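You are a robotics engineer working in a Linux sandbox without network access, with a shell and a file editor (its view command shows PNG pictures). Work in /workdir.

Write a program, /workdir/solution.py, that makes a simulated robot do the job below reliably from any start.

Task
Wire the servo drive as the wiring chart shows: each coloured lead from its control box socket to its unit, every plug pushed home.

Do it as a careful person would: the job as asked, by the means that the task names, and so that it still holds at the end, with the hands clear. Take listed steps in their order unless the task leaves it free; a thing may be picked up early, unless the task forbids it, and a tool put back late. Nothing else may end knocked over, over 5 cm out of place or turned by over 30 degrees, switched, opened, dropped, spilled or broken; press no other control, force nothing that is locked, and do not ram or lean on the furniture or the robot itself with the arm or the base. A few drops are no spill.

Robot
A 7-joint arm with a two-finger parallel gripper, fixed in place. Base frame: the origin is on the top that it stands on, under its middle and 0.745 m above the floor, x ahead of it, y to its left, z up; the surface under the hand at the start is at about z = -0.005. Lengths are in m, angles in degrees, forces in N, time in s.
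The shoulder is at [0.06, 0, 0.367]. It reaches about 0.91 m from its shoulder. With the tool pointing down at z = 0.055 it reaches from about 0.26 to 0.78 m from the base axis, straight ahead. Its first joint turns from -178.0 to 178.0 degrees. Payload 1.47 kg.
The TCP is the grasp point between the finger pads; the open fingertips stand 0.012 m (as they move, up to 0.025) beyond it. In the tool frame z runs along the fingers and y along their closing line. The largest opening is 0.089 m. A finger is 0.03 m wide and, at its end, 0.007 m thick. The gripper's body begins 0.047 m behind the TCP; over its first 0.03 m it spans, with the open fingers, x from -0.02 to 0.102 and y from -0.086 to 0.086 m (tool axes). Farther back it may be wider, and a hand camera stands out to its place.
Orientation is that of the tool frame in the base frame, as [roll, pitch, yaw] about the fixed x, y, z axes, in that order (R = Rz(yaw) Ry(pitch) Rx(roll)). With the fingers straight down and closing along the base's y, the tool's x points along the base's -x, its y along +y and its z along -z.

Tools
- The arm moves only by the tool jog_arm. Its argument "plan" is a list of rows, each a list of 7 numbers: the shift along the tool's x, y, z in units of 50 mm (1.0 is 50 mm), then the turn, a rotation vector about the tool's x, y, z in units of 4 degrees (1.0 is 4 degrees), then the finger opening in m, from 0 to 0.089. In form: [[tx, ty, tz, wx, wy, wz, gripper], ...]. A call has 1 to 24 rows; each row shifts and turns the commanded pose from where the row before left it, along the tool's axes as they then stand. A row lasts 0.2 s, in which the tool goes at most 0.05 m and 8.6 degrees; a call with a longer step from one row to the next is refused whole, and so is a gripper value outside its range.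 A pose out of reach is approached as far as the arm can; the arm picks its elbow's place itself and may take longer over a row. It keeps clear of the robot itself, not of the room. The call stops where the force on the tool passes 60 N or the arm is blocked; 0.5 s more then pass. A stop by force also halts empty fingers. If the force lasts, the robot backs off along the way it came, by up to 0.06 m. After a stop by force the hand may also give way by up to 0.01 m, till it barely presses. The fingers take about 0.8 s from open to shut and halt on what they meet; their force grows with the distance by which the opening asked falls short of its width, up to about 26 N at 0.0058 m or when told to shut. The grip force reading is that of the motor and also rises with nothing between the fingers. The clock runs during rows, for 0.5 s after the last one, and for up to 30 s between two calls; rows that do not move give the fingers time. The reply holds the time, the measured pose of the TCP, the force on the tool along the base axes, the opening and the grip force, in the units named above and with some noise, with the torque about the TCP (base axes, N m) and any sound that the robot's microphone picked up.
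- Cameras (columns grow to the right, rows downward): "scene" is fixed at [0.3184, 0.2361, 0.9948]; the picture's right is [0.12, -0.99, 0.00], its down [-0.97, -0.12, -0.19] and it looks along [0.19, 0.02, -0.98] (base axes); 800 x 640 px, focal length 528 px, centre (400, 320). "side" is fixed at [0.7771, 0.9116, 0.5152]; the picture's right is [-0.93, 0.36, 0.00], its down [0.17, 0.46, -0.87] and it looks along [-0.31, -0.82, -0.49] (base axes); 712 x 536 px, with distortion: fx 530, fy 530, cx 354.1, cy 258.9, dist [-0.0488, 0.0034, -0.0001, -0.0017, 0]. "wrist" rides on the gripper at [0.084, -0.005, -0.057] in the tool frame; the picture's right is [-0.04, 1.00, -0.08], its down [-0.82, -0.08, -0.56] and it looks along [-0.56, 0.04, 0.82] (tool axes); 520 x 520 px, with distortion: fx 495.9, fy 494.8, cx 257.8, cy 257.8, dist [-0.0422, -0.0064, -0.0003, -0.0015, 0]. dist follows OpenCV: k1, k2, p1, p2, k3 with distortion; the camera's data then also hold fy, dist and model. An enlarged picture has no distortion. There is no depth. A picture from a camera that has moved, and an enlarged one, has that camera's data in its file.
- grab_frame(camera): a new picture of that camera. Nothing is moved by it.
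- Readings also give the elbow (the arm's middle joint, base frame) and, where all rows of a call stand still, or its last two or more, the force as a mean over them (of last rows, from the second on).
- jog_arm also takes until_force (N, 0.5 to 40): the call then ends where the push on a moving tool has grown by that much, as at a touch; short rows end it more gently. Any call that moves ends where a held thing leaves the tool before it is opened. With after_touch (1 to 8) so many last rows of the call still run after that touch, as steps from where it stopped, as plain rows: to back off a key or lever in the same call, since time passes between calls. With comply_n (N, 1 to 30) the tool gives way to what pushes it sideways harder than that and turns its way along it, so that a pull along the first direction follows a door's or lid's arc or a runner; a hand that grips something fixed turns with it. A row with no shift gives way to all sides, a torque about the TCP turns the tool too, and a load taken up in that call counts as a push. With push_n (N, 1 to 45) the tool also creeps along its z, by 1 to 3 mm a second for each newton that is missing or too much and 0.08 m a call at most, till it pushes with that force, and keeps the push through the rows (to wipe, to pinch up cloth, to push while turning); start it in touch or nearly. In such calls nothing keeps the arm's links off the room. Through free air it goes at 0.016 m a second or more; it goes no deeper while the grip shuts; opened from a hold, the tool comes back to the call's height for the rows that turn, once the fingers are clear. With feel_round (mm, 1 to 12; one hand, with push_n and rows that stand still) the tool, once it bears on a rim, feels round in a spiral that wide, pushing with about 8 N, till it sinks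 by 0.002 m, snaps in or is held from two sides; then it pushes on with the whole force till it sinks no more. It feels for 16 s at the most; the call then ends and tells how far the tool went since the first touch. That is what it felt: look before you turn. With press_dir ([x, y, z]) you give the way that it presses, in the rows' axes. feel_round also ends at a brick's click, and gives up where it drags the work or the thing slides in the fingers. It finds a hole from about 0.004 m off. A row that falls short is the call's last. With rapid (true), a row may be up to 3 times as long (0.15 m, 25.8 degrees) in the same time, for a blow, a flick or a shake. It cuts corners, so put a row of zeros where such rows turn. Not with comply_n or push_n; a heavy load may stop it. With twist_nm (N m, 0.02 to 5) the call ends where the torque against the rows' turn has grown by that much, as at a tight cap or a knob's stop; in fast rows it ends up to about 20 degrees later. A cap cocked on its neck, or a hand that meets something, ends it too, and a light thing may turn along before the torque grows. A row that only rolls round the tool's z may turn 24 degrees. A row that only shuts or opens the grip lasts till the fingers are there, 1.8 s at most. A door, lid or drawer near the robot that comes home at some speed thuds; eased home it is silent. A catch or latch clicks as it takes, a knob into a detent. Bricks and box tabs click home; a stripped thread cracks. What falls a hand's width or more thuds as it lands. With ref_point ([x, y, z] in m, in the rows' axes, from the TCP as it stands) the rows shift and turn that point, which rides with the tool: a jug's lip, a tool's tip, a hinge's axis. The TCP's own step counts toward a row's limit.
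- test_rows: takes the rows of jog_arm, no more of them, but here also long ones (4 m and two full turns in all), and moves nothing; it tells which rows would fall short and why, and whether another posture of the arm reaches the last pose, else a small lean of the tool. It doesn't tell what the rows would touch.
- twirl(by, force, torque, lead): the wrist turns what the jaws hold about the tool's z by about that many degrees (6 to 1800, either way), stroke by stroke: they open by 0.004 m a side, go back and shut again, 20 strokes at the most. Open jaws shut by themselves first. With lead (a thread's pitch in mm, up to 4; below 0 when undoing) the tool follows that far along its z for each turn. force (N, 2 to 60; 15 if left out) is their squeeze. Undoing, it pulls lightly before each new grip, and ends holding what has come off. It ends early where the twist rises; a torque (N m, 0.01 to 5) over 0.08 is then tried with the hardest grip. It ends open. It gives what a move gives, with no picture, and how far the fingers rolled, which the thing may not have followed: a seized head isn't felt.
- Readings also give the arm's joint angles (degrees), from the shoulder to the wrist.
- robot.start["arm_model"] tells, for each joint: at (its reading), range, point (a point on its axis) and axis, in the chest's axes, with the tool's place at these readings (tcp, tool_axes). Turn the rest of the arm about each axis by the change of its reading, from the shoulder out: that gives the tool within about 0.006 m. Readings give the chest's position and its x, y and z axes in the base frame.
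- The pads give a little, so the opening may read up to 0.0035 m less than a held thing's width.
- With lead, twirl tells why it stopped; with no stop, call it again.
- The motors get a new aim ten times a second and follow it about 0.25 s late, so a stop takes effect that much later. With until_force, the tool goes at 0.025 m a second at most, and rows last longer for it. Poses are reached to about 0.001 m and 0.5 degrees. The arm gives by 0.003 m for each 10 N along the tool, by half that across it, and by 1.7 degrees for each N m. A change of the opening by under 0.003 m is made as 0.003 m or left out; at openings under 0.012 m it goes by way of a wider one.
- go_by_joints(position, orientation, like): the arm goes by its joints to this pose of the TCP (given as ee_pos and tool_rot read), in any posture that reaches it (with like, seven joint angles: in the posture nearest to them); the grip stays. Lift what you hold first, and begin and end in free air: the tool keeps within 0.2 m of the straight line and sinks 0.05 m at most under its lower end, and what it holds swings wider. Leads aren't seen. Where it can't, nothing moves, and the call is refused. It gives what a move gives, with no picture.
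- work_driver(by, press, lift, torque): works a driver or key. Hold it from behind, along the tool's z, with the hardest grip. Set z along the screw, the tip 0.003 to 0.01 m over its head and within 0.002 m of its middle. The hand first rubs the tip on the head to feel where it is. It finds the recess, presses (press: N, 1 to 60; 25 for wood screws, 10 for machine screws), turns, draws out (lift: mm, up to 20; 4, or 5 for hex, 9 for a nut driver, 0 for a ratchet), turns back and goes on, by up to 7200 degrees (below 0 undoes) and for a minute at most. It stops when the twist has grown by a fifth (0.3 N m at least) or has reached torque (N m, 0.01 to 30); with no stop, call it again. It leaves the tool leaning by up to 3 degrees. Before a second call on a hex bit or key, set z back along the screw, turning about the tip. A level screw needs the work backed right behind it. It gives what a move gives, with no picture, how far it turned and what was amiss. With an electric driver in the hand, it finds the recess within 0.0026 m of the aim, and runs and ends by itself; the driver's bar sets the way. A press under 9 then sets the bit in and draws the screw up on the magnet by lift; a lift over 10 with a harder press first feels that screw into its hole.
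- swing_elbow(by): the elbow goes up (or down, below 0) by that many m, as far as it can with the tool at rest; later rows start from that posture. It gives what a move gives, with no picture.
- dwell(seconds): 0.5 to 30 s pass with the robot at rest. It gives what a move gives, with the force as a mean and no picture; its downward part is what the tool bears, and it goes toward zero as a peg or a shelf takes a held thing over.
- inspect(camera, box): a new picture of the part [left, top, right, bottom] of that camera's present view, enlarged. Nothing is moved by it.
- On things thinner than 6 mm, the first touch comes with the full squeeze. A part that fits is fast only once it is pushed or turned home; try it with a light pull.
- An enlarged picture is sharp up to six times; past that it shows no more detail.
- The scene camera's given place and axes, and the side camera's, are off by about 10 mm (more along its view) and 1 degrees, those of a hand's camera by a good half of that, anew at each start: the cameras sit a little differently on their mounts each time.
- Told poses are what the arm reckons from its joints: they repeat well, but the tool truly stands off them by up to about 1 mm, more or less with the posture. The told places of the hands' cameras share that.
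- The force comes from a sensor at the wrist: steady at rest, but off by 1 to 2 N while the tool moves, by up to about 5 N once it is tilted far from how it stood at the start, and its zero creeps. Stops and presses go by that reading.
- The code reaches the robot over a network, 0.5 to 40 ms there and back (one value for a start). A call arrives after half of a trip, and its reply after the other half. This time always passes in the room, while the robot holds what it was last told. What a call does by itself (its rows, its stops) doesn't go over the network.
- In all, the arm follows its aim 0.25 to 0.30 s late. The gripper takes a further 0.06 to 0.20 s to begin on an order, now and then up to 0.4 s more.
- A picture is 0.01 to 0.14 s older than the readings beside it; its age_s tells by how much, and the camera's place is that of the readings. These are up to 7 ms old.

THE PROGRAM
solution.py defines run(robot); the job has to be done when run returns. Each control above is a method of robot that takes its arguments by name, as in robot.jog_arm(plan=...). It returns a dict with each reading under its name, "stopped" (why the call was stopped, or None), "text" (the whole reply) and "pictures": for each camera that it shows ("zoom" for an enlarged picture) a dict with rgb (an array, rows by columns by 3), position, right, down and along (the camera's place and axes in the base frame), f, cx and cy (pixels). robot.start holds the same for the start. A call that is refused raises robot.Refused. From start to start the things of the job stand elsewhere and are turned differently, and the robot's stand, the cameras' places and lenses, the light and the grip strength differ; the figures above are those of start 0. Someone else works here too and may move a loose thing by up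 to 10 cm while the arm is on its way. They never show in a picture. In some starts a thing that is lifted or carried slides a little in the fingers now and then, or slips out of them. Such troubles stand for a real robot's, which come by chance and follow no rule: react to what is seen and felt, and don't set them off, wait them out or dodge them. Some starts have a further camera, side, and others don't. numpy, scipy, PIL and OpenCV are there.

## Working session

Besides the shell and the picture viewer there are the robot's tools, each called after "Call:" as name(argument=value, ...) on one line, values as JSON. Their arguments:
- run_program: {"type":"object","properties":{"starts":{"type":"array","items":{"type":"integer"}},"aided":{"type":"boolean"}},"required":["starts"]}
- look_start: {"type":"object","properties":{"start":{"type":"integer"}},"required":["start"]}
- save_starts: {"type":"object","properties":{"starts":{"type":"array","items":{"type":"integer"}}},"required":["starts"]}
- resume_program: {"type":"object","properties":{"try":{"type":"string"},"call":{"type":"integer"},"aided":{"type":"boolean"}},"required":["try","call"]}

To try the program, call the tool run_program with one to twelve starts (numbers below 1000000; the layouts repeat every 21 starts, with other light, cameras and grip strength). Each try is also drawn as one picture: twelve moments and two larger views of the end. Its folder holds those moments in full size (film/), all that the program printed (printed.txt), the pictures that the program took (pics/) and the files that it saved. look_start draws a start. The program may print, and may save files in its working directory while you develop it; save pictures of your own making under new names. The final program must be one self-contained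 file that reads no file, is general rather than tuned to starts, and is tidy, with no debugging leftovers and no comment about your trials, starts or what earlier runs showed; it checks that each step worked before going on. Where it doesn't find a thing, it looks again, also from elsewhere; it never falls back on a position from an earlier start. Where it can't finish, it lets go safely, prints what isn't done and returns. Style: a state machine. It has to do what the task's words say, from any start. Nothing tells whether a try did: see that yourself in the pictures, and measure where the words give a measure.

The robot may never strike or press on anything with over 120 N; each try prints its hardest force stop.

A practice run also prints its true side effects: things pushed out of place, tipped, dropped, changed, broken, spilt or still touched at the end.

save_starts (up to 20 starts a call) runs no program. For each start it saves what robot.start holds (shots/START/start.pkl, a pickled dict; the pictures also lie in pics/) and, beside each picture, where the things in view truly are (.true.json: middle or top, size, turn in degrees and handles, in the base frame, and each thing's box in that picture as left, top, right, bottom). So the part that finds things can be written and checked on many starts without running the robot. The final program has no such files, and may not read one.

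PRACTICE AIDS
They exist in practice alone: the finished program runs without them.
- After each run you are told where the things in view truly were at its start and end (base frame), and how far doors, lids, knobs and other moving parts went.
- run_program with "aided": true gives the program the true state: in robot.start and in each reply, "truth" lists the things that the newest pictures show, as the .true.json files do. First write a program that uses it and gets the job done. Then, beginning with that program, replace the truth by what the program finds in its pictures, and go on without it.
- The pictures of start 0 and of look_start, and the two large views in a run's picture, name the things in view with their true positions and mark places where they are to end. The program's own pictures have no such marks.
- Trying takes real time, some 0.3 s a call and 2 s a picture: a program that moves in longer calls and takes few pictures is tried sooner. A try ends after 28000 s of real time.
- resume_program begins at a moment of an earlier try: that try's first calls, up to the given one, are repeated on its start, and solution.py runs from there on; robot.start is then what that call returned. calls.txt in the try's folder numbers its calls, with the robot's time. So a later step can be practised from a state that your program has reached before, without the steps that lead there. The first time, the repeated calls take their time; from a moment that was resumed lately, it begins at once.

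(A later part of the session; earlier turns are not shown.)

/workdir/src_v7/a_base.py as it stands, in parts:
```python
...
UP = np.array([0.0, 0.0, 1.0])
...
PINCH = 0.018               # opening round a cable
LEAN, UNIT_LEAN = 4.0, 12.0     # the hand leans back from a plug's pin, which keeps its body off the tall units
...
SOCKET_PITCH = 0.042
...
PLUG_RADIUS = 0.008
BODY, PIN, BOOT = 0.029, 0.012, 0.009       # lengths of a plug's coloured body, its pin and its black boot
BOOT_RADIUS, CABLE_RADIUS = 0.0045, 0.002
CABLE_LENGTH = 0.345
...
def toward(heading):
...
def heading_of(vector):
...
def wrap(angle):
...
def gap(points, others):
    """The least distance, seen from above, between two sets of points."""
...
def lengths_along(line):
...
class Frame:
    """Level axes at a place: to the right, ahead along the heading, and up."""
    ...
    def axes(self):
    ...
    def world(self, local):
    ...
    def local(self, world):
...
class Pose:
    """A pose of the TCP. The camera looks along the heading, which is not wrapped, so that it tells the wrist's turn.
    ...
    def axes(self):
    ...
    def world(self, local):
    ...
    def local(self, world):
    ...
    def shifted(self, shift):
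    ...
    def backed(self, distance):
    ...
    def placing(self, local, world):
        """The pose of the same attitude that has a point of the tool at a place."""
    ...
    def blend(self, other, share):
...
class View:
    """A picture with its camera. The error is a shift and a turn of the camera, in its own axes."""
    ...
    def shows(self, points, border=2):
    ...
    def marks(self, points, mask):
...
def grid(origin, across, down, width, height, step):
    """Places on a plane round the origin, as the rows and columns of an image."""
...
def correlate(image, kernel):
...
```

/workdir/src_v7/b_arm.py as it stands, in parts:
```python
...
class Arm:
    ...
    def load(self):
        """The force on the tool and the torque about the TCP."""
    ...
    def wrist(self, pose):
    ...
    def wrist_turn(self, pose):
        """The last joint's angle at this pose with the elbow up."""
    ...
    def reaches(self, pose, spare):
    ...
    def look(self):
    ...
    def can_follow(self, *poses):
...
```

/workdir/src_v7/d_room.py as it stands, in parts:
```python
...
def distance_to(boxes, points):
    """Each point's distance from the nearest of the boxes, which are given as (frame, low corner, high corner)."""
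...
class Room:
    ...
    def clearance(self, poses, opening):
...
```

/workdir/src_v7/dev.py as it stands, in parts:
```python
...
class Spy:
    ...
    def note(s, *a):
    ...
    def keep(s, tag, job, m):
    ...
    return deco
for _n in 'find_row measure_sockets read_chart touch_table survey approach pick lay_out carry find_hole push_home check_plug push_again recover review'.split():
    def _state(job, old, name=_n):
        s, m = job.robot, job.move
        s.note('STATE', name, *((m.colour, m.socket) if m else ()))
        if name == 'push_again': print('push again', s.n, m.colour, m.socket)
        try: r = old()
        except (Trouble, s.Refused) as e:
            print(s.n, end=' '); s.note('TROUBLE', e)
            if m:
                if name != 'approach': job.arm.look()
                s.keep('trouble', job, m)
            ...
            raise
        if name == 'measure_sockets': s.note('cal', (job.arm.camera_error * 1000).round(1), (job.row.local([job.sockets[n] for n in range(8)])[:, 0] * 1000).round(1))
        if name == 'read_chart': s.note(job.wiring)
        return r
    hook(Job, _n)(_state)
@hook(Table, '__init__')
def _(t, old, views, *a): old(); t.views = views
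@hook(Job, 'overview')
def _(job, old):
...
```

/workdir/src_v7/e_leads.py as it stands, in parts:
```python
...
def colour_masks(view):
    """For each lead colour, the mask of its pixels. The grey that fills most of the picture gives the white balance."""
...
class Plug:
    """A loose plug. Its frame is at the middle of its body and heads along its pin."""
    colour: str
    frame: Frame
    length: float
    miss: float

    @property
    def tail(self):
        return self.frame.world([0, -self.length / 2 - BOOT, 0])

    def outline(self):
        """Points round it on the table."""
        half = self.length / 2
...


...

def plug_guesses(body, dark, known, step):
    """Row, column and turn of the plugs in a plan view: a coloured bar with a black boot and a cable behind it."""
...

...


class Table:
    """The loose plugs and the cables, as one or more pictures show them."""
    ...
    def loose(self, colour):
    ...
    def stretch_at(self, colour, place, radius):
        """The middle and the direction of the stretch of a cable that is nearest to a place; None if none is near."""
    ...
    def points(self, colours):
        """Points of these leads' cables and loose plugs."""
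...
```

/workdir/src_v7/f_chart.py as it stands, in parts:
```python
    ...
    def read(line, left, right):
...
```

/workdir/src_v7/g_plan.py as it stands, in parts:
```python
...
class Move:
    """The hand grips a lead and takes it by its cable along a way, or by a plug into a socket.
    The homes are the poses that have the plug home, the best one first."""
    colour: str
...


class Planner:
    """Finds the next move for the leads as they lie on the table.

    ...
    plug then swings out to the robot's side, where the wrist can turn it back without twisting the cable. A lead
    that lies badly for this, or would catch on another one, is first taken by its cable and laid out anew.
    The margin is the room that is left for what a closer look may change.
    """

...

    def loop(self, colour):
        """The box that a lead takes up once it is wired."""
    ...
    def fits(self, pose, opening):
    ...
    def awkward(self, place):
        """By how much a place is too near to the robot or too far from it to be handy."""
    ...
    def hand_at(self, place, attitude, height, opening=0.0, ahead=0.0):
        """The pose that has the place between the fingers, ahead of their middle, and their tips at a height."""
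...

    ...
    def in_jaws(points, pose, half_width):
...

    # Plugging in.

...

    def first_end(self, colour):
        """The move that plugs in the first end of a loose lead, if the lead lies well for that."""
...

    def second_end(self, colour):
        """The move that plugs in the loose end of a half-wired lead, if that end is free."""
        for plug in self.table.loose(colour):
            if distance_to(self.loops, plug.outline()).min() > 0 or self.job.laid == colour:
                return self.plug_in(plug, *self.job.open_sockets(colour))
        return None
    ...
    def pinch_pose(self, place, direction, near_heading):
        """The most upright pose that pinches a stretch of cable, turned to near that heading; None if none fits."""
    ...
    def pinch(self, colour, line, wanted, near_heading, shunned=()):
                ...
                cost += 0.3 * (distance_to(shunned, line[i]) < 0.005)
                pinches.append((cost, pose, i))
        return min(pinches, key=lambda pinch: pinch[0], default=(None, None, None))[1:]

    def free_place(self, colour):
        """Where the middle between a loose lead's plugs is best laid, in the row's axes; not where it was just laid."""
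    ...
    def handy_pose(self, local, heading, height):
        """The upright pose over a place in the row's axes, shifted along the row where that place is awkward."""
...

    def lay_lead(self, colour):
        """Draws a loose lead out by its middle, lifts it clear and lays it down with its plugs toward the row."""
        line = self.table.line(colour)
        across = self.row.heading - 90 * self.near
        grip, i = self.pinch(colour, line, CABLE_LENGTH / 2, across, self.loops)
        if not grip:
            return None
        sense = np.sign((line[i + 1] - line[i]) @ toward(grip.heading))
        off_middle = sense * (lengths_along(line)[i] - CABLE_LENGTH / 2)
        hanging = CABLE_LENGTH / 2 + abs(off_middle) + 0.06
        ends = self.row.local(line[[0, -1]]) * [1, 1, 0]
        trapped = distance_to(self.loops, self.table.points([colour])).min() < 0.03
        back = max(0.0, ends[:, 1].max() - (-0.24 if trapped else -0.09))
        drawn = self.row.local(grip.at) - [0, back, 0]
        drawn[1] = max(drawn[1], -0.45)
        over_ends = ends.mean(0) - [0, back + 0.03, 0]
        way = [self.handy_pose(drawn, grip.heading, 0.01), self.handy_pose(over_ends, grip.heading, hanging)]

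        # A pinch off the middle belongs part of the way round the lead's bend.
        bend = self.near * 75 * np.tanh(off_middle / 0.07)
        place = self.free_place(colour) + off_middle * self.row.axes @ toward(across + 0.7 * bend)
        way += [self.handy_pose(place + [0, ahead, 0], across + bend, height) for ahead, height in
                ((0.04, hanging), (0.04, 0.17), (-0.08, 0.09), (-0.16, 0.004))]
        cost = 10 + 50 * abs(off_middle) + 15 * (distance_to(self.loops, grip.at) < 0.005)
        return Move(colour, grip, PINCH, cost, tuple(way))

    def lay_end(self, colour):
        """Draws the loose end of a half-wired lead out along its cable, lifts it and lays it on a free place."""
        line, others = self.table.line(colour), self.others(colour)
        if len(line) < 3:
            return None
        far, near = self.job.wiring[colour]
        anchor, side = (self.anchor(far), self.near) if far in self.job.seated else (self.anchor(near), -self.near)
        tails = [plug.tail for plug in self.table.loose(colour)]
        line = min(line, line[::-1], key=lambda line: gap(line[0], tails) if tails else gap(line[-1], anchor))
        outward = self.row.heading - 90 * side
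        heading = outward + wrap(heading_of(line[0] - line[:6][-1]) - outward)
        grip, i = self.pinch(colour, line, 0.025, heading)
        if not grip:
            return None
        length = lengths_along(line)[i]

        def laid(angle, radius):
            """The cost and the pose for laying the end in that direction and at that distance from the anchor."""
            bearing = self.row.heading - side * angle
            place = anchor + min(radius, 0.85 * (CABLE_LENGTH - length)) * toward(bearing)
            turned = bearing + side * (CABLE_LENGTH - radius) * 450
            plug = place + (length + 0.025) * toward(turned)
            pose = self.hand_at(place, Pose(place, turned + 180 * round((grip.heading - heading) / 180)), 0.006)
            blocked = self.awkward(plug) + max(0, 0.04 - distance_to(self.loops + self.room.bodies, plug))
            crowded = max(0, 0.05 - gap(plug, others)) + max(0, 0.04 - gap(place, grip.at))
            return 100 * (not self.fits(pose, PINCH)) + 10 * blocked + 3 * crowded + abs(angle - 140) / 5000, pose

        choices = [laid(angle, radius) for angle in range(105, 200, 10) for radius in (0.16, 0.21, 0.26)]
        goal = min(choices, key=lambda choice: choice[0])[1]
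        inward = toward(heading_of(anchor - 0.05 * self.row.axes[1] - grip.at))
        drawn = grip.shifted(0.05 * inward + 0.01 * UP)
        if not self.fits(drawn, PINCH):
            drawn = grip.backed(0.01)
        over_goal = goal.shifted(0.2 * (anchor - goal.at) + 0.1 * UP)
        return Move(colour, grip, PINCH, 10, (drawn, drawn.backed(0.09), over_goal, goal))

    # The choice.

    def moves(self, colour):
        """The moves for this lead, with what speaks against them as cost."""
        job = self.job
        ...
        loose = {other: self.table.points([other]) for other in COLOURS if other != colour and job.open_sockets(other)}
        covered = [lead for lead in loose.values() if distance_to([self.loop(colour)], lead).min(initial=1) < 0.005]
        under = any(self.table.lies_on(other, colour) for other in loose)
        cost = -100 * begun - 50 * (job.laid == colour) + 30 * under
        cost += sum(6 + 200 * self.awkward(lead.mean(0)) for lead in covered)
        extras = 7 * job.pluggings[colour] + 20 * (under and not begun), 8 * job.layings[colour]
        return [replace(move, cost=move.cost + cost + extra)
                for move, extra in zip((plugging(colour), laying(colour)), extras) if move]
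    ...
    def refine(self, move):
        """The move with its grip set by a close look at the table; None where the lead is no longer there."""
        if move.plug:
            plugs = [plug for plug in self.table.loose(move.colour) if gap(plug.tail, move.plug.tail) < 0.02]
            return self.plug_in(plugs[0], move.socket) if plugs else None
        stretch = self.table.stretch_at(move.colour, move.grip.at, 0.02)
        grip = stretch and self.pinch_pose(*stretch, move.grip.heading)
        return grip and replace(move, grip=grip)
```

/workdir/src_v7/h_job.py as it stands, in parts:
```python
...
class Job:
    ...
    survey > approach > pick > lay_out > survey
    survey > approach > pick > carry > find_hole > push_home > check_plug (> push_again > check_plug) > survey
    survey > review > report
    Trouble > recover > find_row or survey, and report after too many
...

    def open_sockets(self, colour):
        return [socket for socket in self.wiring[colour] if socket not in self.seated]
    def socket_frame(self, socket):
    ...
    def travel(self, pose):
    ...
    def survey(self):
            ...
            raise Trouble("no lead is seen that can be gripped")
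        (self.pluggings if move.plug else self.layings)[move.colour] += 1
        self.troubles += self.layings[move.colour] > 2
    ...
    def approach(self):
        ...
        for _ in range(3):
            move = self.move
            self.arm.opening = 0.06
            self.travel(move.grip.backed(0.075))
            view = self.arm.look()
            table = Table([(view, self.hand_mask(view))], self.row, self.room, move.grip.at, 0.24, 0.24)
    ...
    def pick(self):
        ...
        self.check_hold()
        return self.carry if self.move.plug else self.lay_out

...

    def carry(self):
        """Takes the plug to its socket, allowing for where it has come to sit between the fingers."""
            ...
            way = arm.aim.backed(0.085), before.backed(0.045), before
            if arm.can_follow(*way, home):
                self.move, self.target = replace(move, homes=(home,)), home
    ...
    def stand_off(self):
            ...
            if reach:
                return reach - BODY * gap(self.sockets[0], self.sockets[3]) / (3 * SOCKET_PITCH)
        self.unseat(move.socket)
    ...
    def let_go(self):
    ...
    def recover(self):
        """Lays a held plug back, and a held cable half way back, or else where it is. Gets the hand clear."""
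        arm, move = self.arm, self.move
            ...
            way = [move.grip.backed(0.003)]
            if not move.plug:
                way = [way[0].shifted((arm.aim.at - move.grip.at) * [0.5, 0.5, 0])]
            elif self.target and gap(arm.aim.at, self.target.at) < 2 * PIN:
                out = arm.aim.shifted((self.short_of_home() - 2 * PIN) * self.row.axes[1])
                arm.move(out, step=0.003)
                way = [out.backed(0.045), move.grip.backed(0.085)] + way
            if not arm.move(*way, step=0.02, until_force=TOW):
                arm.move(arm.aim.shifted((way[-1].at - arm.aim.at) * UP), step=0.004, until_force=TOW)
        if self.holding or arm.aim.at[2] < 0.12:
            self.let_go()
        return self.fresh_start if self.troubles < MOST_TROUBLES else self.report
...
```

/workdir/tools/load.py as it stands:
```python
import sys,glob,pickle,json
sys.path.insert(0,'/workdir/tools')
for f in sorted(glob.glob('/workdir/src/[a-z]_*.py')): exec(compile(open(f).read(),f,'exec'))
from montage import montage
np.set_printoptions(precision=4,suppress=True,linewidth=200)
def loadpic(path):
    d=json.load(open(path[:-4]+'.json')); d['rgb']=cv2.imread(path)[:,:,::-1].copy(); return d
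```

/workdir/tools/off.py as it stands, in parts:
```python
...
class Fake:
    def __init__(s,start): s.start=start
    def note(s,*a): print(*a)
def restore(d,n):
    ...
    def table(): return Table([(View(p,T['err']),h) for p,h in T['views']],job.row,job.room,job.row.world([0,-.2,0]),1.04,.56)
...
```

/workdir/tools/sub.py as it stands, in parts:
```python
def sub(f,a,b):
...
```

```bash
cd /workdir && cat > /tmp/e1.py <<'EOF'
exec(open('/workdir/tools/sub.py').read())
sub('e_leads.py','''    """A loose plug. Its frame is at the middle of its body and heads along its pin."""
    colour: str
    frame: Frame
    length: float
    miss: float

    @property
    def tail(self):
        return self.frame.world([0, -self.length / 2 - BOOT, 0])
''','''    """A loose plug. Its frame is at the middle of its body, taken to lie flat, and heads along its pin.
    With tilt its nose is up, so that it is higher and, seen from behind, nearer than it seems."""
    colour: str
    frame: Frame
    length: float
    miss: float
    tilt: float = 0.0

    @property
    def tail(self):
        return self.frame.world([0, -self.length / 2 - BOOT, 0])

    def tip(self, heading):
        """The end of its pin, once the fingers have turned it to their heading."""
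        ahead, up, _ = (self.length / 2 + PIN) * toward(self.tilt)
        lift = self.length / 2 * abs(toward(self.tilt)[1])
        return self.frame.origin + (ahead - lift) * toward(heading) + (up + lift) * UP
''')
sub('e_leads.py','''def plug_guesses(''','''def plug_tilt(view, plug, radius):
    """How far a held plug has its nose up, going by how long its body looks from behind.
    It counts as flat if it nearly is, or if the body's ends are not clearly seen."""
    step, frame = 0.0002, plug.frame
    places = grid(frame.world([0, 0.005, radius]), frame.axes[1], frame.axes[0], 0.1, 0.016, step)
    coloured = view.marks(places, colour_masks(view)[plug.colour])
    along = frame.local(places[40])[:, 1]
    edges = np.correlate(coloured[35:46].mean(0), np.repeat([-1 / 25, 1 / 25], 25), "same")
    back, front = np.argmax(edges * (abs(along + 0.025) < 0.015)), np.argmin(edges * (along > 0.003))
    if edges[back] < 0.7 or edges[front] > -0.7 or coloured[:, front - 5].sum() * step > 1.5 * radius:
        return 0.0
    eye = frame.local(view.eye)[1:]

    def misfit(tilt):
        ends = Frame(np.zeros(3), 90 + tilt).world([[-plug.length / 2, BOOT_RADIUS, 0], [plug.length / 2, radius, 0]])
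        heights = ends[:, 1] + plug.length / 2 * abs(toward(tilt)[1])
        return np.ptp((along[[back, front]] - eye[0]) * (heights - eye[1]) / (radius - eye[1]) - ends[:, 0])

    tilt = min(np.arange(-12, 30, 0.5), key=misfit)
    return float(tilt) if abs(tilt) > 2 else 0.0


def plug_guesses(''')

sub('g_plan.py','''    """The hand grips a lead and takes it by its cable along a way, or by a plug into a socket.
''','''    """The hand grips a lead, by its cable or by a plug, and takes it along a way or into a socket.
''')
sub('g_plan.py','''class Planner:''','''def carrying(grip, home):
    """The way from where a plug is gripped to just before its socket."""
    before = home.shifted(-(PIN + 0.008) * toward(home.heading))
    return grip.backed(0.085), before.backed(0.045), before


class Planner:''')
sub('g_plan.py','''is first taken by its cable and laid out anew.''','''is first laid out anew.''')
s=open('/workdir/src/g_plan.py').read()
a=s.index('    # Plugging in.'); b=s.index('    def first_end')
s=s[:a]+'''    def body_grips(self, plug, headings, leans):
        """The moves that grip a plug by its body, the best one first."""
        plugs = np.reshape([other.outline() for other in self.table.plugs if other.frame is not plug.frame], (-1, 3))
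        cables = self.others(plug.colour)
        moves = []
        for heading, skew, lean, roll in product(headings, (0, -8, 8, -16, 16), leans, (0, -7, 7)):
            cost = abs(heading - headings[0]) / 90 + abs(skew) / 8 + abs(lean - leans[0]) / 5 + abs(roll) / 3
            opening = 0.024 + 0.0005 * abs(skew)
            attitude = Pose(plug.frame.origin, heading + skew, lean, roll)
            grip = self.hand_at(plug.frame.origin, attitude, 0.0007, opening, 0.009)
            if self.in_jaws(cables, grip, opening / 2 + 0.008):
                grip, cost = self.hand_at(plug.frame.origin, attitude, 0.004, opening, 0.009), cost + 12
            if not self.in_jaws(plugs, grip, opening / 2 + 0.012):
                moves.append(Move(plug.colour, grip, opening, cost, plug=plug))
        return (move for move in sorted(moves, key=lambda move: move.cost) if self.fits(move.grip, move.opening))

    # Plugging in.

    def homes(self, plug, grip, socket, lean):
        """The poses that have the gripped plug home. Little roll and a wrist at an easy distance are best."""
        tip, bottom = grip.local(plug.tip(grip.heading)), self.job.socket_frame(socket).world([0, PIN, 0])
        poses = [Pose(grip.at, self.row.heading, lean, roll).placing(tip, bottom) for roll in range(-55, 56, 5)]
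        poses.sort(key=lambda pose: abs(pose.roll) + 100 * abs(gap(self.arm.wrist(pose), self.arm.shoulder) - 0.5))
        return tuple(pose for pose in poses if self.arm.reaches(pose, 0.016) and self.fits(pose, 0.022))

    def plug_in(self, plug, socket):
        """The best move that takes this plug to this socket, or None. The hand leans with a tilted plug if it can."""
        outward = self.near * (60 if socket == self.job.wiring[plug.colour][0] else -90)
        heading = self.row.heading + outward + wrap(plug.frame.heading - self.row.heading - outward)
        least_lean = LEAN if socket < 4 else UNIT_LEAN
        leans = list(dict.fromkeys(min(least_lean + more, 25) for more in (plug.tilt, plug.tilt + 7, 0, 7)))
        for move in self.body_grips(plug, [heading], leans):
            homes = self.homes(plug, move.grip, socket, max(least_lean, move.grip.lean - plug.tilt))
            if any(self.arm.can_follow(move.grip, *carrying(move.grip, home), home) for home in homes[:3]):
                return replace(move, socket=socket, homes=homes)
        return None

'''+s[b:]
open('/workdir/src/g_plan.py','w').write(s)
sub('g_plan.py','''        """The move that plugs in the loose end of a half-wired lead, if that end is free."""
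        for plug in self.table.loose(colour):
            if distance_to(self.loops, plug.outline()).min() > 0 or self.job.laid == colour:
''','''        """The move that plugs in the loose end of a half-wired lead, if that end is as free as it gets."""
        for plug in self.table.loose(colour):
            free = distance_to(self.loops, plug.outline()).min() > 0
            if free or self.job.laid == colour or self.job.layings[colour] > 1:
''')
sub('g_plan.py','''                pinches.append((cost, pose, i))
        return min(pinches, key=lambda pinch: pinch[0], default=(None, None, None))[1:]
''','''                pinches.append((Move(colour, pose, PINCH, cost), i))
        return min(pinches, key=lambda pinch: pinch[0].cost, default=(None, 0))

    def clasp(self, plug, near_heading):
        """The best move that grips a plug either way round, turned to near that heading; None if none fits."""
        heading = near_heading + wrap(2 * (plug.frame.heading - near_heading)) / 2
        return next(self.body_grips(plug, [heading, heading - 180, heading + 180], [0, 8, -8, 16, -16]), None)

    def hold(self, colour, line, by_plug, wanted, near_heading, shunned=()):
        """A grip on a lead that is to be laid out, and its index in the line. It is on the plug at the line's start
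        or on the cable, as asked; but on the other one at every third try, or if it can't be had."""
        pinch = self.pinch(colour, line, wanted, near_heading, shunned)
        if pinch[0] and by_plug == (self.job.layings[colour] % 3 == 2):
            return pinch
        plug = min(self.table.loose(colour), key=lambda plug: gap(plug.tail, line[:1]), default=None)
        clasp = plug and self.clasp(plug, near_heading)
        return (clasp, 0) if clasp else pinch
''')
sub('g_plan.py','''        grip, i = self.pinch(colour, line, CABLE_LENGTH / 2, across, self.loops)
        if not grip:
            return None
        sense = np.sign((line[i + 1] - line[i]) @ toward(grip.heading))
''','''        move, i = self.hold(colour, line, False, CABLE_LENGTH / 2, across, self.loops)
        if not move:
            return None
        grip = move.grip
        sense = np.sign((-move.plug.frame.axes[1] if move.plug else line[i + 1] - line[i]) @ toward(grip.heading))
''')
sub('g_plan.py','''        return Move(colour, grip, PINCH, cost, tuple(way))
''','''        return replace(move, cost=cost, way=tuple(way))
''')
s=open('/workdir/src/g_plan.py').read()
a=s.index('    def lay_end'); b=s.index('    # The choice.')
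s=s[:a]+'''    def lay_end(self, colour):
        """Draws the loose end of a half-wired lead out along its cable, lifts it and lays it on a free place."""
        line, others, plugs = self.table.line(colour), self.others(colour), self.table.loose(colour)
        if not len(line):
            return None
        far, near = self.job.wiring[colour]
        anchor, side = (self.anchor(far), self.near) if far in self.job.seated else (self.anchor(near), -self.near)
        line = min(line, line[::-1], key=lambda line: gap(line[0], plugs[0].tail) if plugs else gap(line[-1], anchor))
        lengths, outward = lengths_along(line), self.row.heading - 90 * side
        heading = outward + wrap(heading_of(line[0] - line[:6][-1]) - outward)
        move, i = self.hold(colour, line, lengths[-1] < 0.93 * CABLE_LENGTH, 0.025, heading)
        if not move:
            return None
        grip, beyond = move.grip, lengths[i] + 0.025
        slack = min(CABLE_LENGTH, lengths[-1] + gap(line[-1], anchor)) - lengths[i]
        if move.plug:
            heading, beyond, slack = outward + wrap(move.plug.frame.heading - outward), 0.0, CABLE_LENGTH

        def laid(angle, radius):
            """The cost and the pose for laying the end in that direction and at that distance from the anchor."""
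            bearing = self.row.heading - side * angle
            place = anchor + min(radius, 0.85 * slack) * toward(bearing)
            turned = bearing + side * (CABLE_LENGTH - radius) * 450
            plug = place + beyond * toward(turned)
            attitude = replace(grip, heading=turned + 180 * round((grip.heading - heading) / 180))
            pose = self.hand_at(place, attitude, 0.006)
            blocked = self.awkward(plug) + max(0, 0.04 - distance_to(self.loops + self.room.bodies, plug))
            crowded = max(0, 0.05 - gap(plug, others)) + max(0, 0.04 - gap(place, grip.at))
            return 99 * (not self.fits(pose, move.opening)) + 10 * blocked + 3 * crowded + abs(angle - 140) / 5000, pose

        choices = [laid(angle, radius) for angle in range(105, 200, 10) for radius in (0.16, 0.21, 0.26)]
        goal = min(choices, key=lambda choice: choice[0])[1]
        inward = toward(heading_of(anchor - 0.05 * self.row.axes[1] - grip.at))
        drawn = grip.shifted(0.05 * inward + 0.01 * UP)
        if not self.fits(drawn, move.opening):
            drawn = grip.backed(0.01)
        lifted, over_goal = drawn.backed(0.09), goal.shifted(0.2 * (anchor - goal.at) + 0.1 * UP)
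        clear = lifted.shifted(min(0, -0.12 - self.row.local(lifted.at)[1]) * self.row.axes[1])
        return replace(move, cost=10, way=(drawn, lifted, clear, over_goal, goal))

'''+s[b:]
open('/workdir/src/g_plan.py','w').write(s)
sub('g_plan.py','''        covered = [lead for lead in loose.values() if distance_to([self.loop(colour)], lead).min(initial=1) < 0.005]
''','''        covered = [(lead, distance_to([self.loop(colour)], lead) < 0.005) for lead in loose.values()]
''')
sub('g_plan.py','''        cost += sum(6 + 200 * self.awkward(lead.mean(0)) for lead in covered)
        extras = 7 * job.pluggings[colour] + 20 * (under and not begun), 8 * job.layings[colour]
''','''        cost += sum(6 + 200 * self.awkward(lead.mean(0)) for lead, inside in covered if inside.any())
        buries = any(inside.sum() > 0.5 * len(lead) for lead, inside in covered)
        extras = 7 * job.pluggings[colour] + 20 * (under + buries) * (not begun), 8 * job.layings[colour]
''')
sub('g_plan.py','''        if move.plug:
            plugs = [plug for plug in self.table.loose(move.colour) if gap(plug.tail, move.plug.tail) < 0.02]
            return self.plug_in(plugs[0], move.socket) if plugs else None
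        stretch = self.table.stretch_at(move.colour, move.grip.at, 0.02)
        grip = stretch and self.pinch_pose(*stretch, move.grip.heading)
        return grip and replace(move, grip=grip)
''','''        if not move.plug:
            stretch = self.table.stretch_at(move.colour, move.grip.at, 0.02)
            grip = stretch and self.pinch_pose(*stretch, move.grip.heading)
            return grip and replace(move, grip=grip)
        plug = next((plug for plug in self.table.loose(move.colour) if gap(plug.tail, move.plug.tail) < 0.02), None)
        if move.way:
            clasp = plug and self.clasp(plug, move.grip.heading)
            return clasp and replace(clasp, way=move.way)
        return plug and self.plug_in(replace(plug, tilt=move.plug.tilt), move.socket)
''')

sub('h_job.py','''    survey > approach > pick > carry > find_hole > push_home > check_plug (> push_again > check_plug) > survey
''','''    survey > approach > pick > size_up > carry > find_hole > push_home > check_plug (> push_again > check_plug) > survey
''')
sub('h_job.py','''    def open_sockets(self, colour):''','''    @property
    def body_length(self):
        """The length of a plug's coloured body, which is made to the scale of the control box."""
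        return BODY * gap(self.sockets[0], self.sockets[3]) / (3 * SOCKET_PITCH)

    def open_sockets(self, colour):''')
sub('h_job.py','''reach - BODY * gap(self.sockets[0], self.sockets[3]) / (3 * SOCKET_PITCH)''','''reach - self.body_length''')
sub('h_job.py','''(self.pluggings if move.plug else self.layings)''','''(self.layings if move.way else self.pluggings)''')
sub('h_job.py','''        return self.carry if self.move.plug else self.lay_out''','''        return self.lay_out if self.move.way else self.size_up''')
s=open('/workdir/src/h_job.py').read()
a=s.index('    def carry(self)'); b=s.index('            if arm.can_follow(*way, home)')
s=s[:a]+'''    def size_up(self):
        """Looks how the plug has come to sit between the fingers. One with its nose well up is gripped anew."""
        arm, move = self.arm, self.move
        middle = arm.pose.local(np.r_[move.plug.frame.origin[:2], self.room.table + arm.width / 2]) * [1, 0, 1]
        plug = replace(move.plug, frame=Frame(arm.pose.world(middle), arm.pose.heading), length=self.body_length)
        tilt = plug_tilt(arm.look(), plug, arm.width / 2)
        self.move = replace(move, plug=replace(plug, tilt=tilt))
        if tilt < 4 or move.plug.tilt:
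            return self.carry
        self.let_go()
        return self.approach

    def carry(self):
        """Takes the plug to just before its socket, and levels it as far as there is room."""
        arm, move = self.arm, self.move
        tip, bottom = arm.pose.local(move.plug.tip(arm.pose.heading)), self.socket_frame(move.socket).world([0, PIN, 0])
        for home in move.homes:
            home = replace(home, lean=max(home.lean, move.grip.lean - move.plug.tilt)).placing(tip, bottom)
            way = carrying(arm.aim, home)
'''+s[b:]
open('/workdir/src/h_job.py','w').write(s)
sub('h_job.py','''        """Lays a held plug back, and a held cable half way back, or else where it is. Gets the hand clear."""''','''        """Lays a held lead back, half way if it was being laid out, or else where it is. Gets the hand clear."""''')
sub('h_job.py','''            if not move.plug:
                way = [way[0]''','''            if move.way:
                way = [way[0]''')
sub('dev.py',"pick lay_out carry","pick lay_out size_up carry")
sub('dev.py','''        if name == 'read_chart': s.note(job.wiring)
''','''        if name == 'read_chart': s.note(job.wiring)
        if name == 'size_up':
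            s.keep('gripped', job, job.move); s.note('TILT', job.move.plug.tilt, 'lean', m.grip.lean, 'length', round(m.plug.length * 1000, 1), round(job.body_length * 1000, 1))
            if job.move.plug.tilt: print('tilt', s.n, job.move.plug.tilt)
        if name == 'pick' and m.plug and m.way: print('clasp', s.n, m.colour)
''')
EOF
python /tmp/e1.py && tools/build.sh && cat > /tmp/ev2.py <<'EOF'
exec(open('/workdir/tools/load.py').read())
R=pickle.load(open('/tmp/held.pkl','rb'))
R=[r for r in R if int(r['run'][:3])>=14 and r['tag']=='gripped']
dl=[]
for r in R:
    P=Pose(**r['pose']); view=View(r['picture'],r['err'])
    L=BODY*gap(r['sockets'][0],r['sockets'][3])/(3*SOCKET_PITCH)
    o,h,l=r['plug']; dl.append(l-L)
    mid=P.local(np.r_[o[:2],r['z']+r['width']/2])*[1,0,1]
    t=plug_tilt(view,Plug(r['colour'],Frame(P.world(mid),P.heading),L,0),r['width']/2)
    tt=r['truth']['tilt']-90
    if t or abs(tt)>2: print(r['run'],r['n'],r['colour'],t,tt)
print(len(R),np.percentile(dl,[1,10,50,90,99])*1000)
EOF
python /tmp/ev2.py
```

```text
014_start10 253 green -2.5 0
014_start10 605 red -3.5 -4
014_start4 243 green -2.5 0
014_start6 224 red -5.5 0
017_start16 108 green -4.5 -2
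017_start16 248 red -6.0 0
017_start16 414 yellow -5.5 0
017_start30 291 red -3.5 -3
018_start27 385 green -4.0 -3
018_start34 199 blue -3.5 -2
018_start39 207 green 11.0 12
018_start39 393 green 10.0 10
018_start39 572 green 9.5 10
020_start19 413 red 3.0 4
020_start19 880 green -2.5 0
021_start19 618 green -3.5 0
021_start27 500 red 11.5 12
021_start39 375 green 8.0 10
343 [-9.2337 -7.1133 -4.3192 -2.8612 -1.2571]
```

```bash
cd /workdir && cat > /tmp/e2.py <<'EOF'
exec(open('/workdir/tools/sub.py').read())
sub('e_leads.py','''    return float(tilt) if abs(tilt) > 2 else 0.0
''','''    return float(tilt) if tilt > 2 or tilt < -3 and view.shows(places[40, front], 4) else 0.0
''')
sub('h_job.py','''        middle = arm.pose.local(np.r_[move.plug.frame.origin[:2], self.room.table + arm.width / 2]) * [1, 0, 1]
        plug = replace(move.plug, frame=Frame(arm.pose.world(middle), arm.pose.heading), length=self.body_length)
''','''        middle = move.plug.frame.world([0, (move.plug.length - self.body_length) / 2, arm.width / 2 - PLUG_RADIUS])
        centred = arm.pose.world(arm.pose.local(middle) * [1, 0, 1])
        plug = replace(move.plug, frame=Frame(centred, arm.pose.heading), length=self.body_length)
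''')
EOF
python /tmp/e2.py && tools/build.sh && sed -i "s/    def note(s,\*a): print(\*a)/    def note(s,*a): print(*a)\n    def test_rows(s,plan): return dict(text='')/" tools/off.py && cat > /tmp/ev3.py <<'EOF'
exec(open('/workdir/tools/off.py').read())
import time
def show(job,t,cs=None):
    P=Planner(job,t,0.0015)
    for c in cs or job.wiring:
        if job.open_sockets(c):
            t0=time.time()
            for m in P.moves(c):
                print('  ',c,m.socket,'plug' if m.plug else 'cable',round(m.cost,1),[(tuple((job.row.local(p.at)*1000).round().astype(int).tolist()),round(p.heading-job.row.heading),p.lean,p.roll) for p in (m.grip,)+m.way+m.homes[:1]] if cs else '',round(time.time()-t0,1))
job,table,K=restore('029_start1014',447)
T=[k for k in pickle.load(open('/workdir/runs/029_start1014/kept.pkl','rb')) if k['tag']=='table' and k['n']==447][0]
print('447'); show(job,table(),['green'])
views=[(View(loadpic(f'/workdir/runs/028_start1014/pics/{n}_wrist.png'),T['err']),h) for n,(p,h) in zip((522,525,527),T['views'])]
t=Table(views,job.row,job.room,job.row.world([0,-.2,0]),1.04,.56)
print('028', [(p.colour,job.row.local(p.frame.origin),p.frame.heading-job.row.heading) for p in t.plugs], len(t.line('green'))); show(job,t,['green'])
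for n in (54,234,383,720):
    job,table,K=restore('029_start1014',n); t=table(); print(n); show(job,t)
    job.layings['green']=2; show(job,t,['green'])
EOF
python /tmp/ev3.py
```

```text
447
   green None plug -90 [((131, -196, 24), 28, 0, 0), ((172, -167, 34), 28, 0, 0), ((172, -167, 124), 28, 0, 0), ((172, -167, 124), 28, 0, 0), ((166, -208, 124), 107, 0, 0), ((136, -251, 30), 107, 0, 0)] 0.1
028 [('green', array([ 0.2338, -0.0371,  0.0069]), np.float64(-125.99132666086518))] 5
54
   red None cable 16.1  0.1
   blue 1 plug 0.0  0.1
   blue None cable 11.6  0.1
   green None cable 31.0  0.1
   yellow 6 plug 85.3  0.1
   yellow None cable 53.9  0.1
   green 7 plug 16.7 [((9, -83, 28), -5, 19.0, 0), ((279, -29, 62), 0, 19.0, -15)] 0.2
   green None plug 49.9 [((88, -39, 26), 27, 0, -7), ((88, -80, 34), 27, 0.0, 0.0), ((50, -161, 429), 27, 0.0, 0.0), ((-127, -5, 429), 16, 0.0, 0.0), ((-127, -5, 194), 16, 0.0, 0.0), ((-127, -125, 114), 16, 0.0, 0.0), ((-127, -205, 28), 16, 0.0, 0.0)] 0.2
234
   green None cable 26.4  0.0
   yellow 6 plug 29.3  0.1
   yellow None cable 18.0  0.1
   green 7 plug 11.2 [((94, -45, 28), 30, 19.0, 0), ((279, -30, 62), 0, 19.0, -15)] 0.1
   green None plug 44.4 [((11, -75, 24), -4, 0, 0), ((11, -228, 34), -4, 0.0, 0.0), ((9, -294, 429), -4, 0.0, 0.0), ((-47, -65, 429), 16, 0.0, 0.0), ((-47, -65, 194), 16, 0.0, 0.0), ((-47, -185, 114), 16, 0.0, 0.0), ((-47, -265, 28), 16, 0.0, 0.0)] 0.1
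383
   green None cable 10.3  0.1
   green None cable 27.4 [((111, -249, 24), 155, 0, 0.0), ((111, -249, 34), 155, 0.0, 0.0), ((137, -337, 284), 155, 0.0, 0.0), ((186, -191, 284), 118, 0.0, 0.0), ((186, -191, 194), 118, 0.0, 0.0), ((186, -311, 114), 118, 0.0, 0.0), ((186, -391, 28), 118, 0.0, 0.0)] 0.1
720
   green None plug -90  0.1
   green 2 plug -88.0 [((157, -109, 29), 34, 4.0, 0), ((21, -24, 64), 0, 4.0, 0)] 0.1
   green None plug -74 [((148, -95, 26), 214, -8, 0), ((148, -97, 36), 214, -8, 0), ((155, -107, 125), 214, -8, 0), ((155, -120, 125), 214, -8, 0), ((141, -185, 125), 277, -8, 0), ((105, -221, 32), 277, -8, 0)] 0.1
```

```bash
cd /workdir && cat > /tmp/ev4.py <<'EOF'
exec(open('/workdir/tools/off.py').read())
job,table,K=restore('029_start1014',447)
T=[k for k in pickle.load(open('/workdir/runs/029_start1014/kept.pkl','rb')) if k['tag']=='table' and k['n']==447][0]
views=[(View(loadpic(f'/workdir/runs/028_start1014/pics/{n}_wrist.png'),T['err']),h) for n,(p,h) in zip((522,525,527),T['views'])]
t=Table(views,job.row,job.room,job.row.world([0,-.2,0]),1.04,.56)
P=Planner(job,t,0.0015); plug=t.plugs[0]
print(job.row, job.row.local(job.arm.shoulder), job.row.local(t.line('green')))
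for k in (-1,0,1,2):
  for lean in (0,8,-8,16,-16,-24):
    out=[]
    for roll in (-21,-14,-7,0,7,14,21):
        g=P.hand_at(plug.frame.origin,Pose(plug.frame.origin,plug.frame.heading+180*k,lean,roll),0.0007,0.024,0.009)
        out.append((int(job.arm.reaches(g,0.015)),round(float(job.room.clearance([g],0.024))*1000,1)))
    print(k,lean,round(job.arm.wrist_turn(g)),out)
EOF
python /tmp/ev4.py
```

```text
Frame(origin=array([ 0.5647, -0.1399, -0.0066]), heading=np.float64(41.31609461043365)) [-0.4382 -0.2866  0.3736] [[ 0.183  -0.045   0.0009]
 [ 0.191  -0.039   0.0009]
 [ 0.195  -0.029   0.0009]
 [ 0.1974 -0.0199  0.0009]
 [ 0.2005 -0.0105  0.0009]]
-1 0 420 [(0, 12.7), (0, 5.5), (0, 0.0), (0, 0.0), (0, 0.0), (0, 0.0), (0, 0.0)]
-1 8 417 [(0, 10.3), (0, 7.0), (0, 3.8), (0, 0.0), (0, 0.0), (0, 0.0), (0, 0.0)]
-1 -8 422 [(0, 8.4), (0, 0.0), (0, 0.0), (0, 0.0), (0, 0.0), (0, 0.0), (0, 0.0)]
-1 16 415 [(0, 7.2), (0, 2.6), (0, 0.2), (0, 0.0), (0, 0.0), (0, 0.0), (0, 0.0)]
-1 -16 424 [(0, 0.0), (0, 0.0), (0, 0.0), (0, 0.0), (0, 0.0), (0, 0.0), (0, 0.0)]
-1 -24 427 [(0, 0.0), (0, 0.0), (0, 0.0), (0, 0.0), (0, 0.0), (0, 0.0), (0, 0.0)]
0 0 232 [(0, 0.0), (0, 0.0), (0, 0.0), (0, 0.0), (0, 0.0), (0, 0.0), (0, 0.0)]
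0 8 235 [(0, 0.0), (0, 0.0), (0, 0.0), (0, 0.0), (0, 0.0), (0, 0.0), (0, 0.0)]
0 -8 230 [(0, 0.0), (0, 0.0), (0, 0.0), (0, 0.0), (0, 0.0), (0, 0.0), (0, 0.0)]
0 16 238 [(0, 0.0), (0, 0.0), (0, 0.0), (0, 0.0), (0, 0.0), (0, 0.0), (0, 0.0)]
0 -16 227 [(0, 0.0), (0, 0.0), (0, 0.0), (0, 0.0), (0, 0.0), (0, 0.0), (0, 0.4)]
0 -24 225 [(0, 0.0), (0, 0.0), (0, 0.0), (0, 0.0), (0, 0.0), (0, 0.9), (0, 13.5)]
1 0 60 [(1, 12.7), (1, 5.5), (1, 0.0), (0, 0.0), (0, 0.0), (0, 0.0), (0, 0.0)]
1 8 57 [(1, 10.3), (1, 7.0), (0, 3.8), (0, 0.0), (0, 0.0), (0, 0.0), (0, 0.0)]
1 -8 62 [(1, 8.4), (1, 0.0), (1, 0.0), (0, 0.0), (0, 0.0), (0, 0.0), (0, 0.0)]
1 16 55 [(1, 7.2), (0, 2.6), (0, 0.2), (0, 0.0), (0, 0.0), (0, 0.0), (0, 0.0)]
1 -16 64 [(1, 0.0), (1, 0.0), (1, 0.0), (1, 0.0), (0, 0.0), (0, 0.0), (0, 0.0)]
1 -24 67 [(1, 0.0), (1, 0.0), (1, 0.0), (1, 0.0), (1, 0.0), (0, 0.0), (0, 0.0)]
2 0 -128 [(0, 0.0), (0, 0.0), (0, 0.0), (0, 0.0), (1, 0.0), (1, 0.0), (1, 0.0)]
2 8 -125 [(0, 0.0), (0, 0.0), (0, 0.0), (1, 0.0), (1, 0.0), (1, 0.0), (1, 0.0)]
2 -8 -130 [(0, 0.0), (0, 0.0), (0, 0.0), (0, 0.0), (0, 0.0), (1, 0.0), (1, 0.0)]
2 16 -122 [(0, 0.0), (0, 0.0), (0, 0.0), (1, 0.0), (1, 0.0), (1, 0.0), (1, 0.0)]
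2 -16 -133 [(0, 0.0), (0, 0.0), (0, 0.0), (0, 0.0), (0, 0.0), (0, 0.0), (1, 0.4)]
2 -24 -135 [(0, 0.0), (0, 0.0), (0, 0.0), (0, 0.0), (0, 0.0), (0, 0.9), (0, 13.5)]
```

```bash
cd /workdir && cat > /tmp/e3.py <<'EOF'
exec(open('/workdir/tools/sub.py').read())
sub('g_plan.py','def body_grips(self, plug, headings, leans):','def body_grips(self, plug, headings, leans, rolls):')
sub('g_plan.py','(0, -8, 8, -16, 16), leans, (0, -7, 7)):','(0, -8, 8, -16, 16), leans, rolls):')
sub('g_plan.py','self.body_grips(plug, [heading], leans):','self.body_grips(plug, [heading], leans, (0, -7, 7)):')
sub('g_plan.py','''        return next(self.body_grips(plug, [heading, heading - 180, heading + 180], [0, 8, -8, 16, -16]), None)
''','''        headings = heading, heading - 180, heading + 180
        return next(self.body_grips(plug, headings, (0, 8, -8, 16, -16), range(-21, 22, 7)), None)
''')
sub('g_plan.py','pose = self.hand_at(place, attitude, 0.006)','pose = self.hand_at(place, attitude, 0.006, move.opening)')
s=open('/workdir/src/g_plan.py').read()
a=s.index('    def lay_lead'); b=s.index('        # A pinch off the middle')
s=s[:a]+'''    def lay_lead(self, colour):
        """Draws a loose lead out by its middle, lifts it clear and lays it down with its plugs toward the row.
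        If it is held by a plug, it is just drawn to a free place."""
        line = self.table.line(colour)
        across = self.row.heading - 90 * self.near
        move, i = self.hold(colour, line, False, CABLE_LENGTH / 2, across, self.loops)
        if not move:
            return None
        grip, free = move.grip, self.free_place(colour)
        ends = self.row.local(line[[0, -1]]) * [1, 1, 0]
        trapped = distance_to(self.loops, self.table.points([colour])).min() < 0.03
        back = max(0.0, ends[:, 1].max() - (-0.24 if trapped else -0.09))
        drawn = self.row.local(grip.at) - [0, back, 0]
        drawn[1] = max(drawn[1], -0.45)
        if move.plug:
            way = [self.handy_pose(place, grip.heading, height) for place, height in ((drawn, 0.04), (free, 0.008))]
            return replace(move, cost=25, way=(replace(grip, at=way[0].at), *way))
        sense = np.sign((line[i + 1] - line[i]) @ toward(grip.heading))
        off_middle = sense * (lengths_along(line)[i] - CABLE_LENGTH / 2)
        hanging = CABLE_LENGTH / 2 + abs(off_middle) + 0.06
        over_ends = ends.mean(0) - [0, back + 0.03, 0]
        way = [self.handy_pose(drawn, grip.heading, 0.01), self.handy_pose(over_ends, grip.heading, hanging)]

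'''+s[b:]
open('/workdir/src/g_plan.py','w').write(s)
sub('g_plan.py','place = self.free_place(colour) + off_middle','place = free + off_middle')
sub('g_plan.py','''        covered = [(lead, distance_to([self.loop(colour)], lead) < 0.005) for lead in loose.values()]
''','''        loop = _, (_, loop_end, _), _ = self.loop(colour)
        covered = [lead for lead in loose.values() if distance_to([loop], lead).min(initial=1) < 0.005]
        buried = [lead for lead in covered if self.row.local(lead)[:, 1].min() > loop_end + 0.01]
''')
sub('g_plan.py','''        cost += sum(6 + 200 * self.awkward(lead.mean(0)) for lead, inside in covered if inside.any())
        buries = any(inside.sum() > 0.5 * len(lead) for lead, inside in covered)
        extras = 7 * job.pluggings[colour] + 20 * (under + buries) * (not begun), 8 * job.layings[colour]
''','''        cost += sum(6 + 200 * self.awkward(lead.mean(0)) for lead in covered) + 25 * len(buried)
        extras = 7 * job.pluggings[colour] + 20 * (under and not begun), 8 * job.layings[colour]
''')
EOF
python /tmp/e3.py && tools/build.sh && python /tmp/ev3.py
```

```text
447
   green None plug -90 [((131, -196, 24), 28, 0, 0), ((172, -167, 34), 28, 0, 0), ((172, -167, 124), 28, 0, 0), ((172, -167, 124), 28, 0, 0), ((166, -208, 123), 107, 0, 0), ((136, -251, 29), 107, 0, 0)] 0.1
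028 [('green', array([ 0.2338, -0.0371,  0.0069]), np.float64(-125.99132666086518))] 5
   green None plug -90 [((238, -47, 28), 54, 0, -14), ((275, -80, 38), 54, 0, -14), ((263, -97, 126), 54, 0, -14), ((263, -120, 126), 54, 0, -14), ((164, -202, 127), -73, 0, -14), ((133, -243, 33), -73, 0, -14)] 0.1
54
   red None cable 16.1  0.1
   blue 1 plug 0.0  0.1
   blue None cable 11.6  0.1
   green None cable 31.0  0.1
   yellow 6 plug 90.3  0.1
   yellow None cable 78.9  0.1
   green 7 plug 16.7 [((9, -83, 28), -5, 19.0, 0), ((279, -29, 62), 0, 19.0, -15)] 0.2
   green None plug 56.3 [((88, -39, 26), 27, 0, -7), ((88, -80, 64), 27, 0, -7), ((88, -80, 64), 27, 0.0, 0.0), ((-20, -180, 32), 27, 0.0, 0.0)] 0.2
234
   green None cable 26.4  0.0
   yellow 6 plug 34.3  0.1
   yellow None cable 43.0  0.1
   green 7 plug 11.2 [((94, -45, 28), 30, 19.0, 0), ((279, -30, 62), 0, 19.0, -15)] 0.1
   green None plug 50.8 [((11, -75, 24), -4, 0, 0), ((11, -228, 64), -4, 0, 0), ((11, -228, 64), -4, 0.0, 0.0), ((60, -240, 32), -4, 0.0, 0.0)] 0.1
383
   green None cable 10.3  0.1
   green None cable 27.4 [((111, -249, 24), 155, 0, 0.0), ((111, -249, 34), 155, 0.0, 0.0), ((137, -337, 284), 155, 0.0, 0.0), ((186, -191, 284), 118, 0.0, 0.0), ((186, -191, 194), 118, 0.0, 0.0), ((186, -311, 114), 118, 0.0, 0.0), ((186, -391, 28), 118, 0.0, 0.0)] 0.1
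720
   green None plug -90  0.1
   green 2 plug -88.0 [((157, -109, 29), 34, 4.0, 0), ((21, -24, 64), 0, 4.0, 0)] 0.1
   green None plug -74 [((148, -95, 26), 214, -8, 0), ((148, -97, 36), 214, -8, 0), ((155, -107, 125), 214, -8, 0), ((155, -120, 125), 214, -8, 0), ((141, -185, 125), 277, -8, 0), ((105, -221, 31), 277, -8, 0)] 0.1
```

```bash
cd /workdir && cat > /tmp/e4.py <<'EOF'
exec(open('/workdir/tools/sub.py').read())
sub('g_plan.py','''        if not self.fits(drawn, move.opening):
''','''        if not all(self.fits(grip.blend(drawn, share), move.opening) for share in (0.33, 0.67, 1.0)):
''')
sub('h_job.py','''            move = self.move
            self.arm.opening = 0.06
            self.travel(move.grip.backed(0.075))
''','''            move, over = self.move, self.move.grip.backed(0.075)
            self.arm.opening = 0.06 if self.room.clearance([over], 0.06) > 0.003 else move.opening
            self.travel(over)
''')
EOF
python /tmp/e4.py && tools/build.sh && awk 'length>120{print FILENAME": "FNR}' src/[a-z]_*.py
```

```text
(no output)
```

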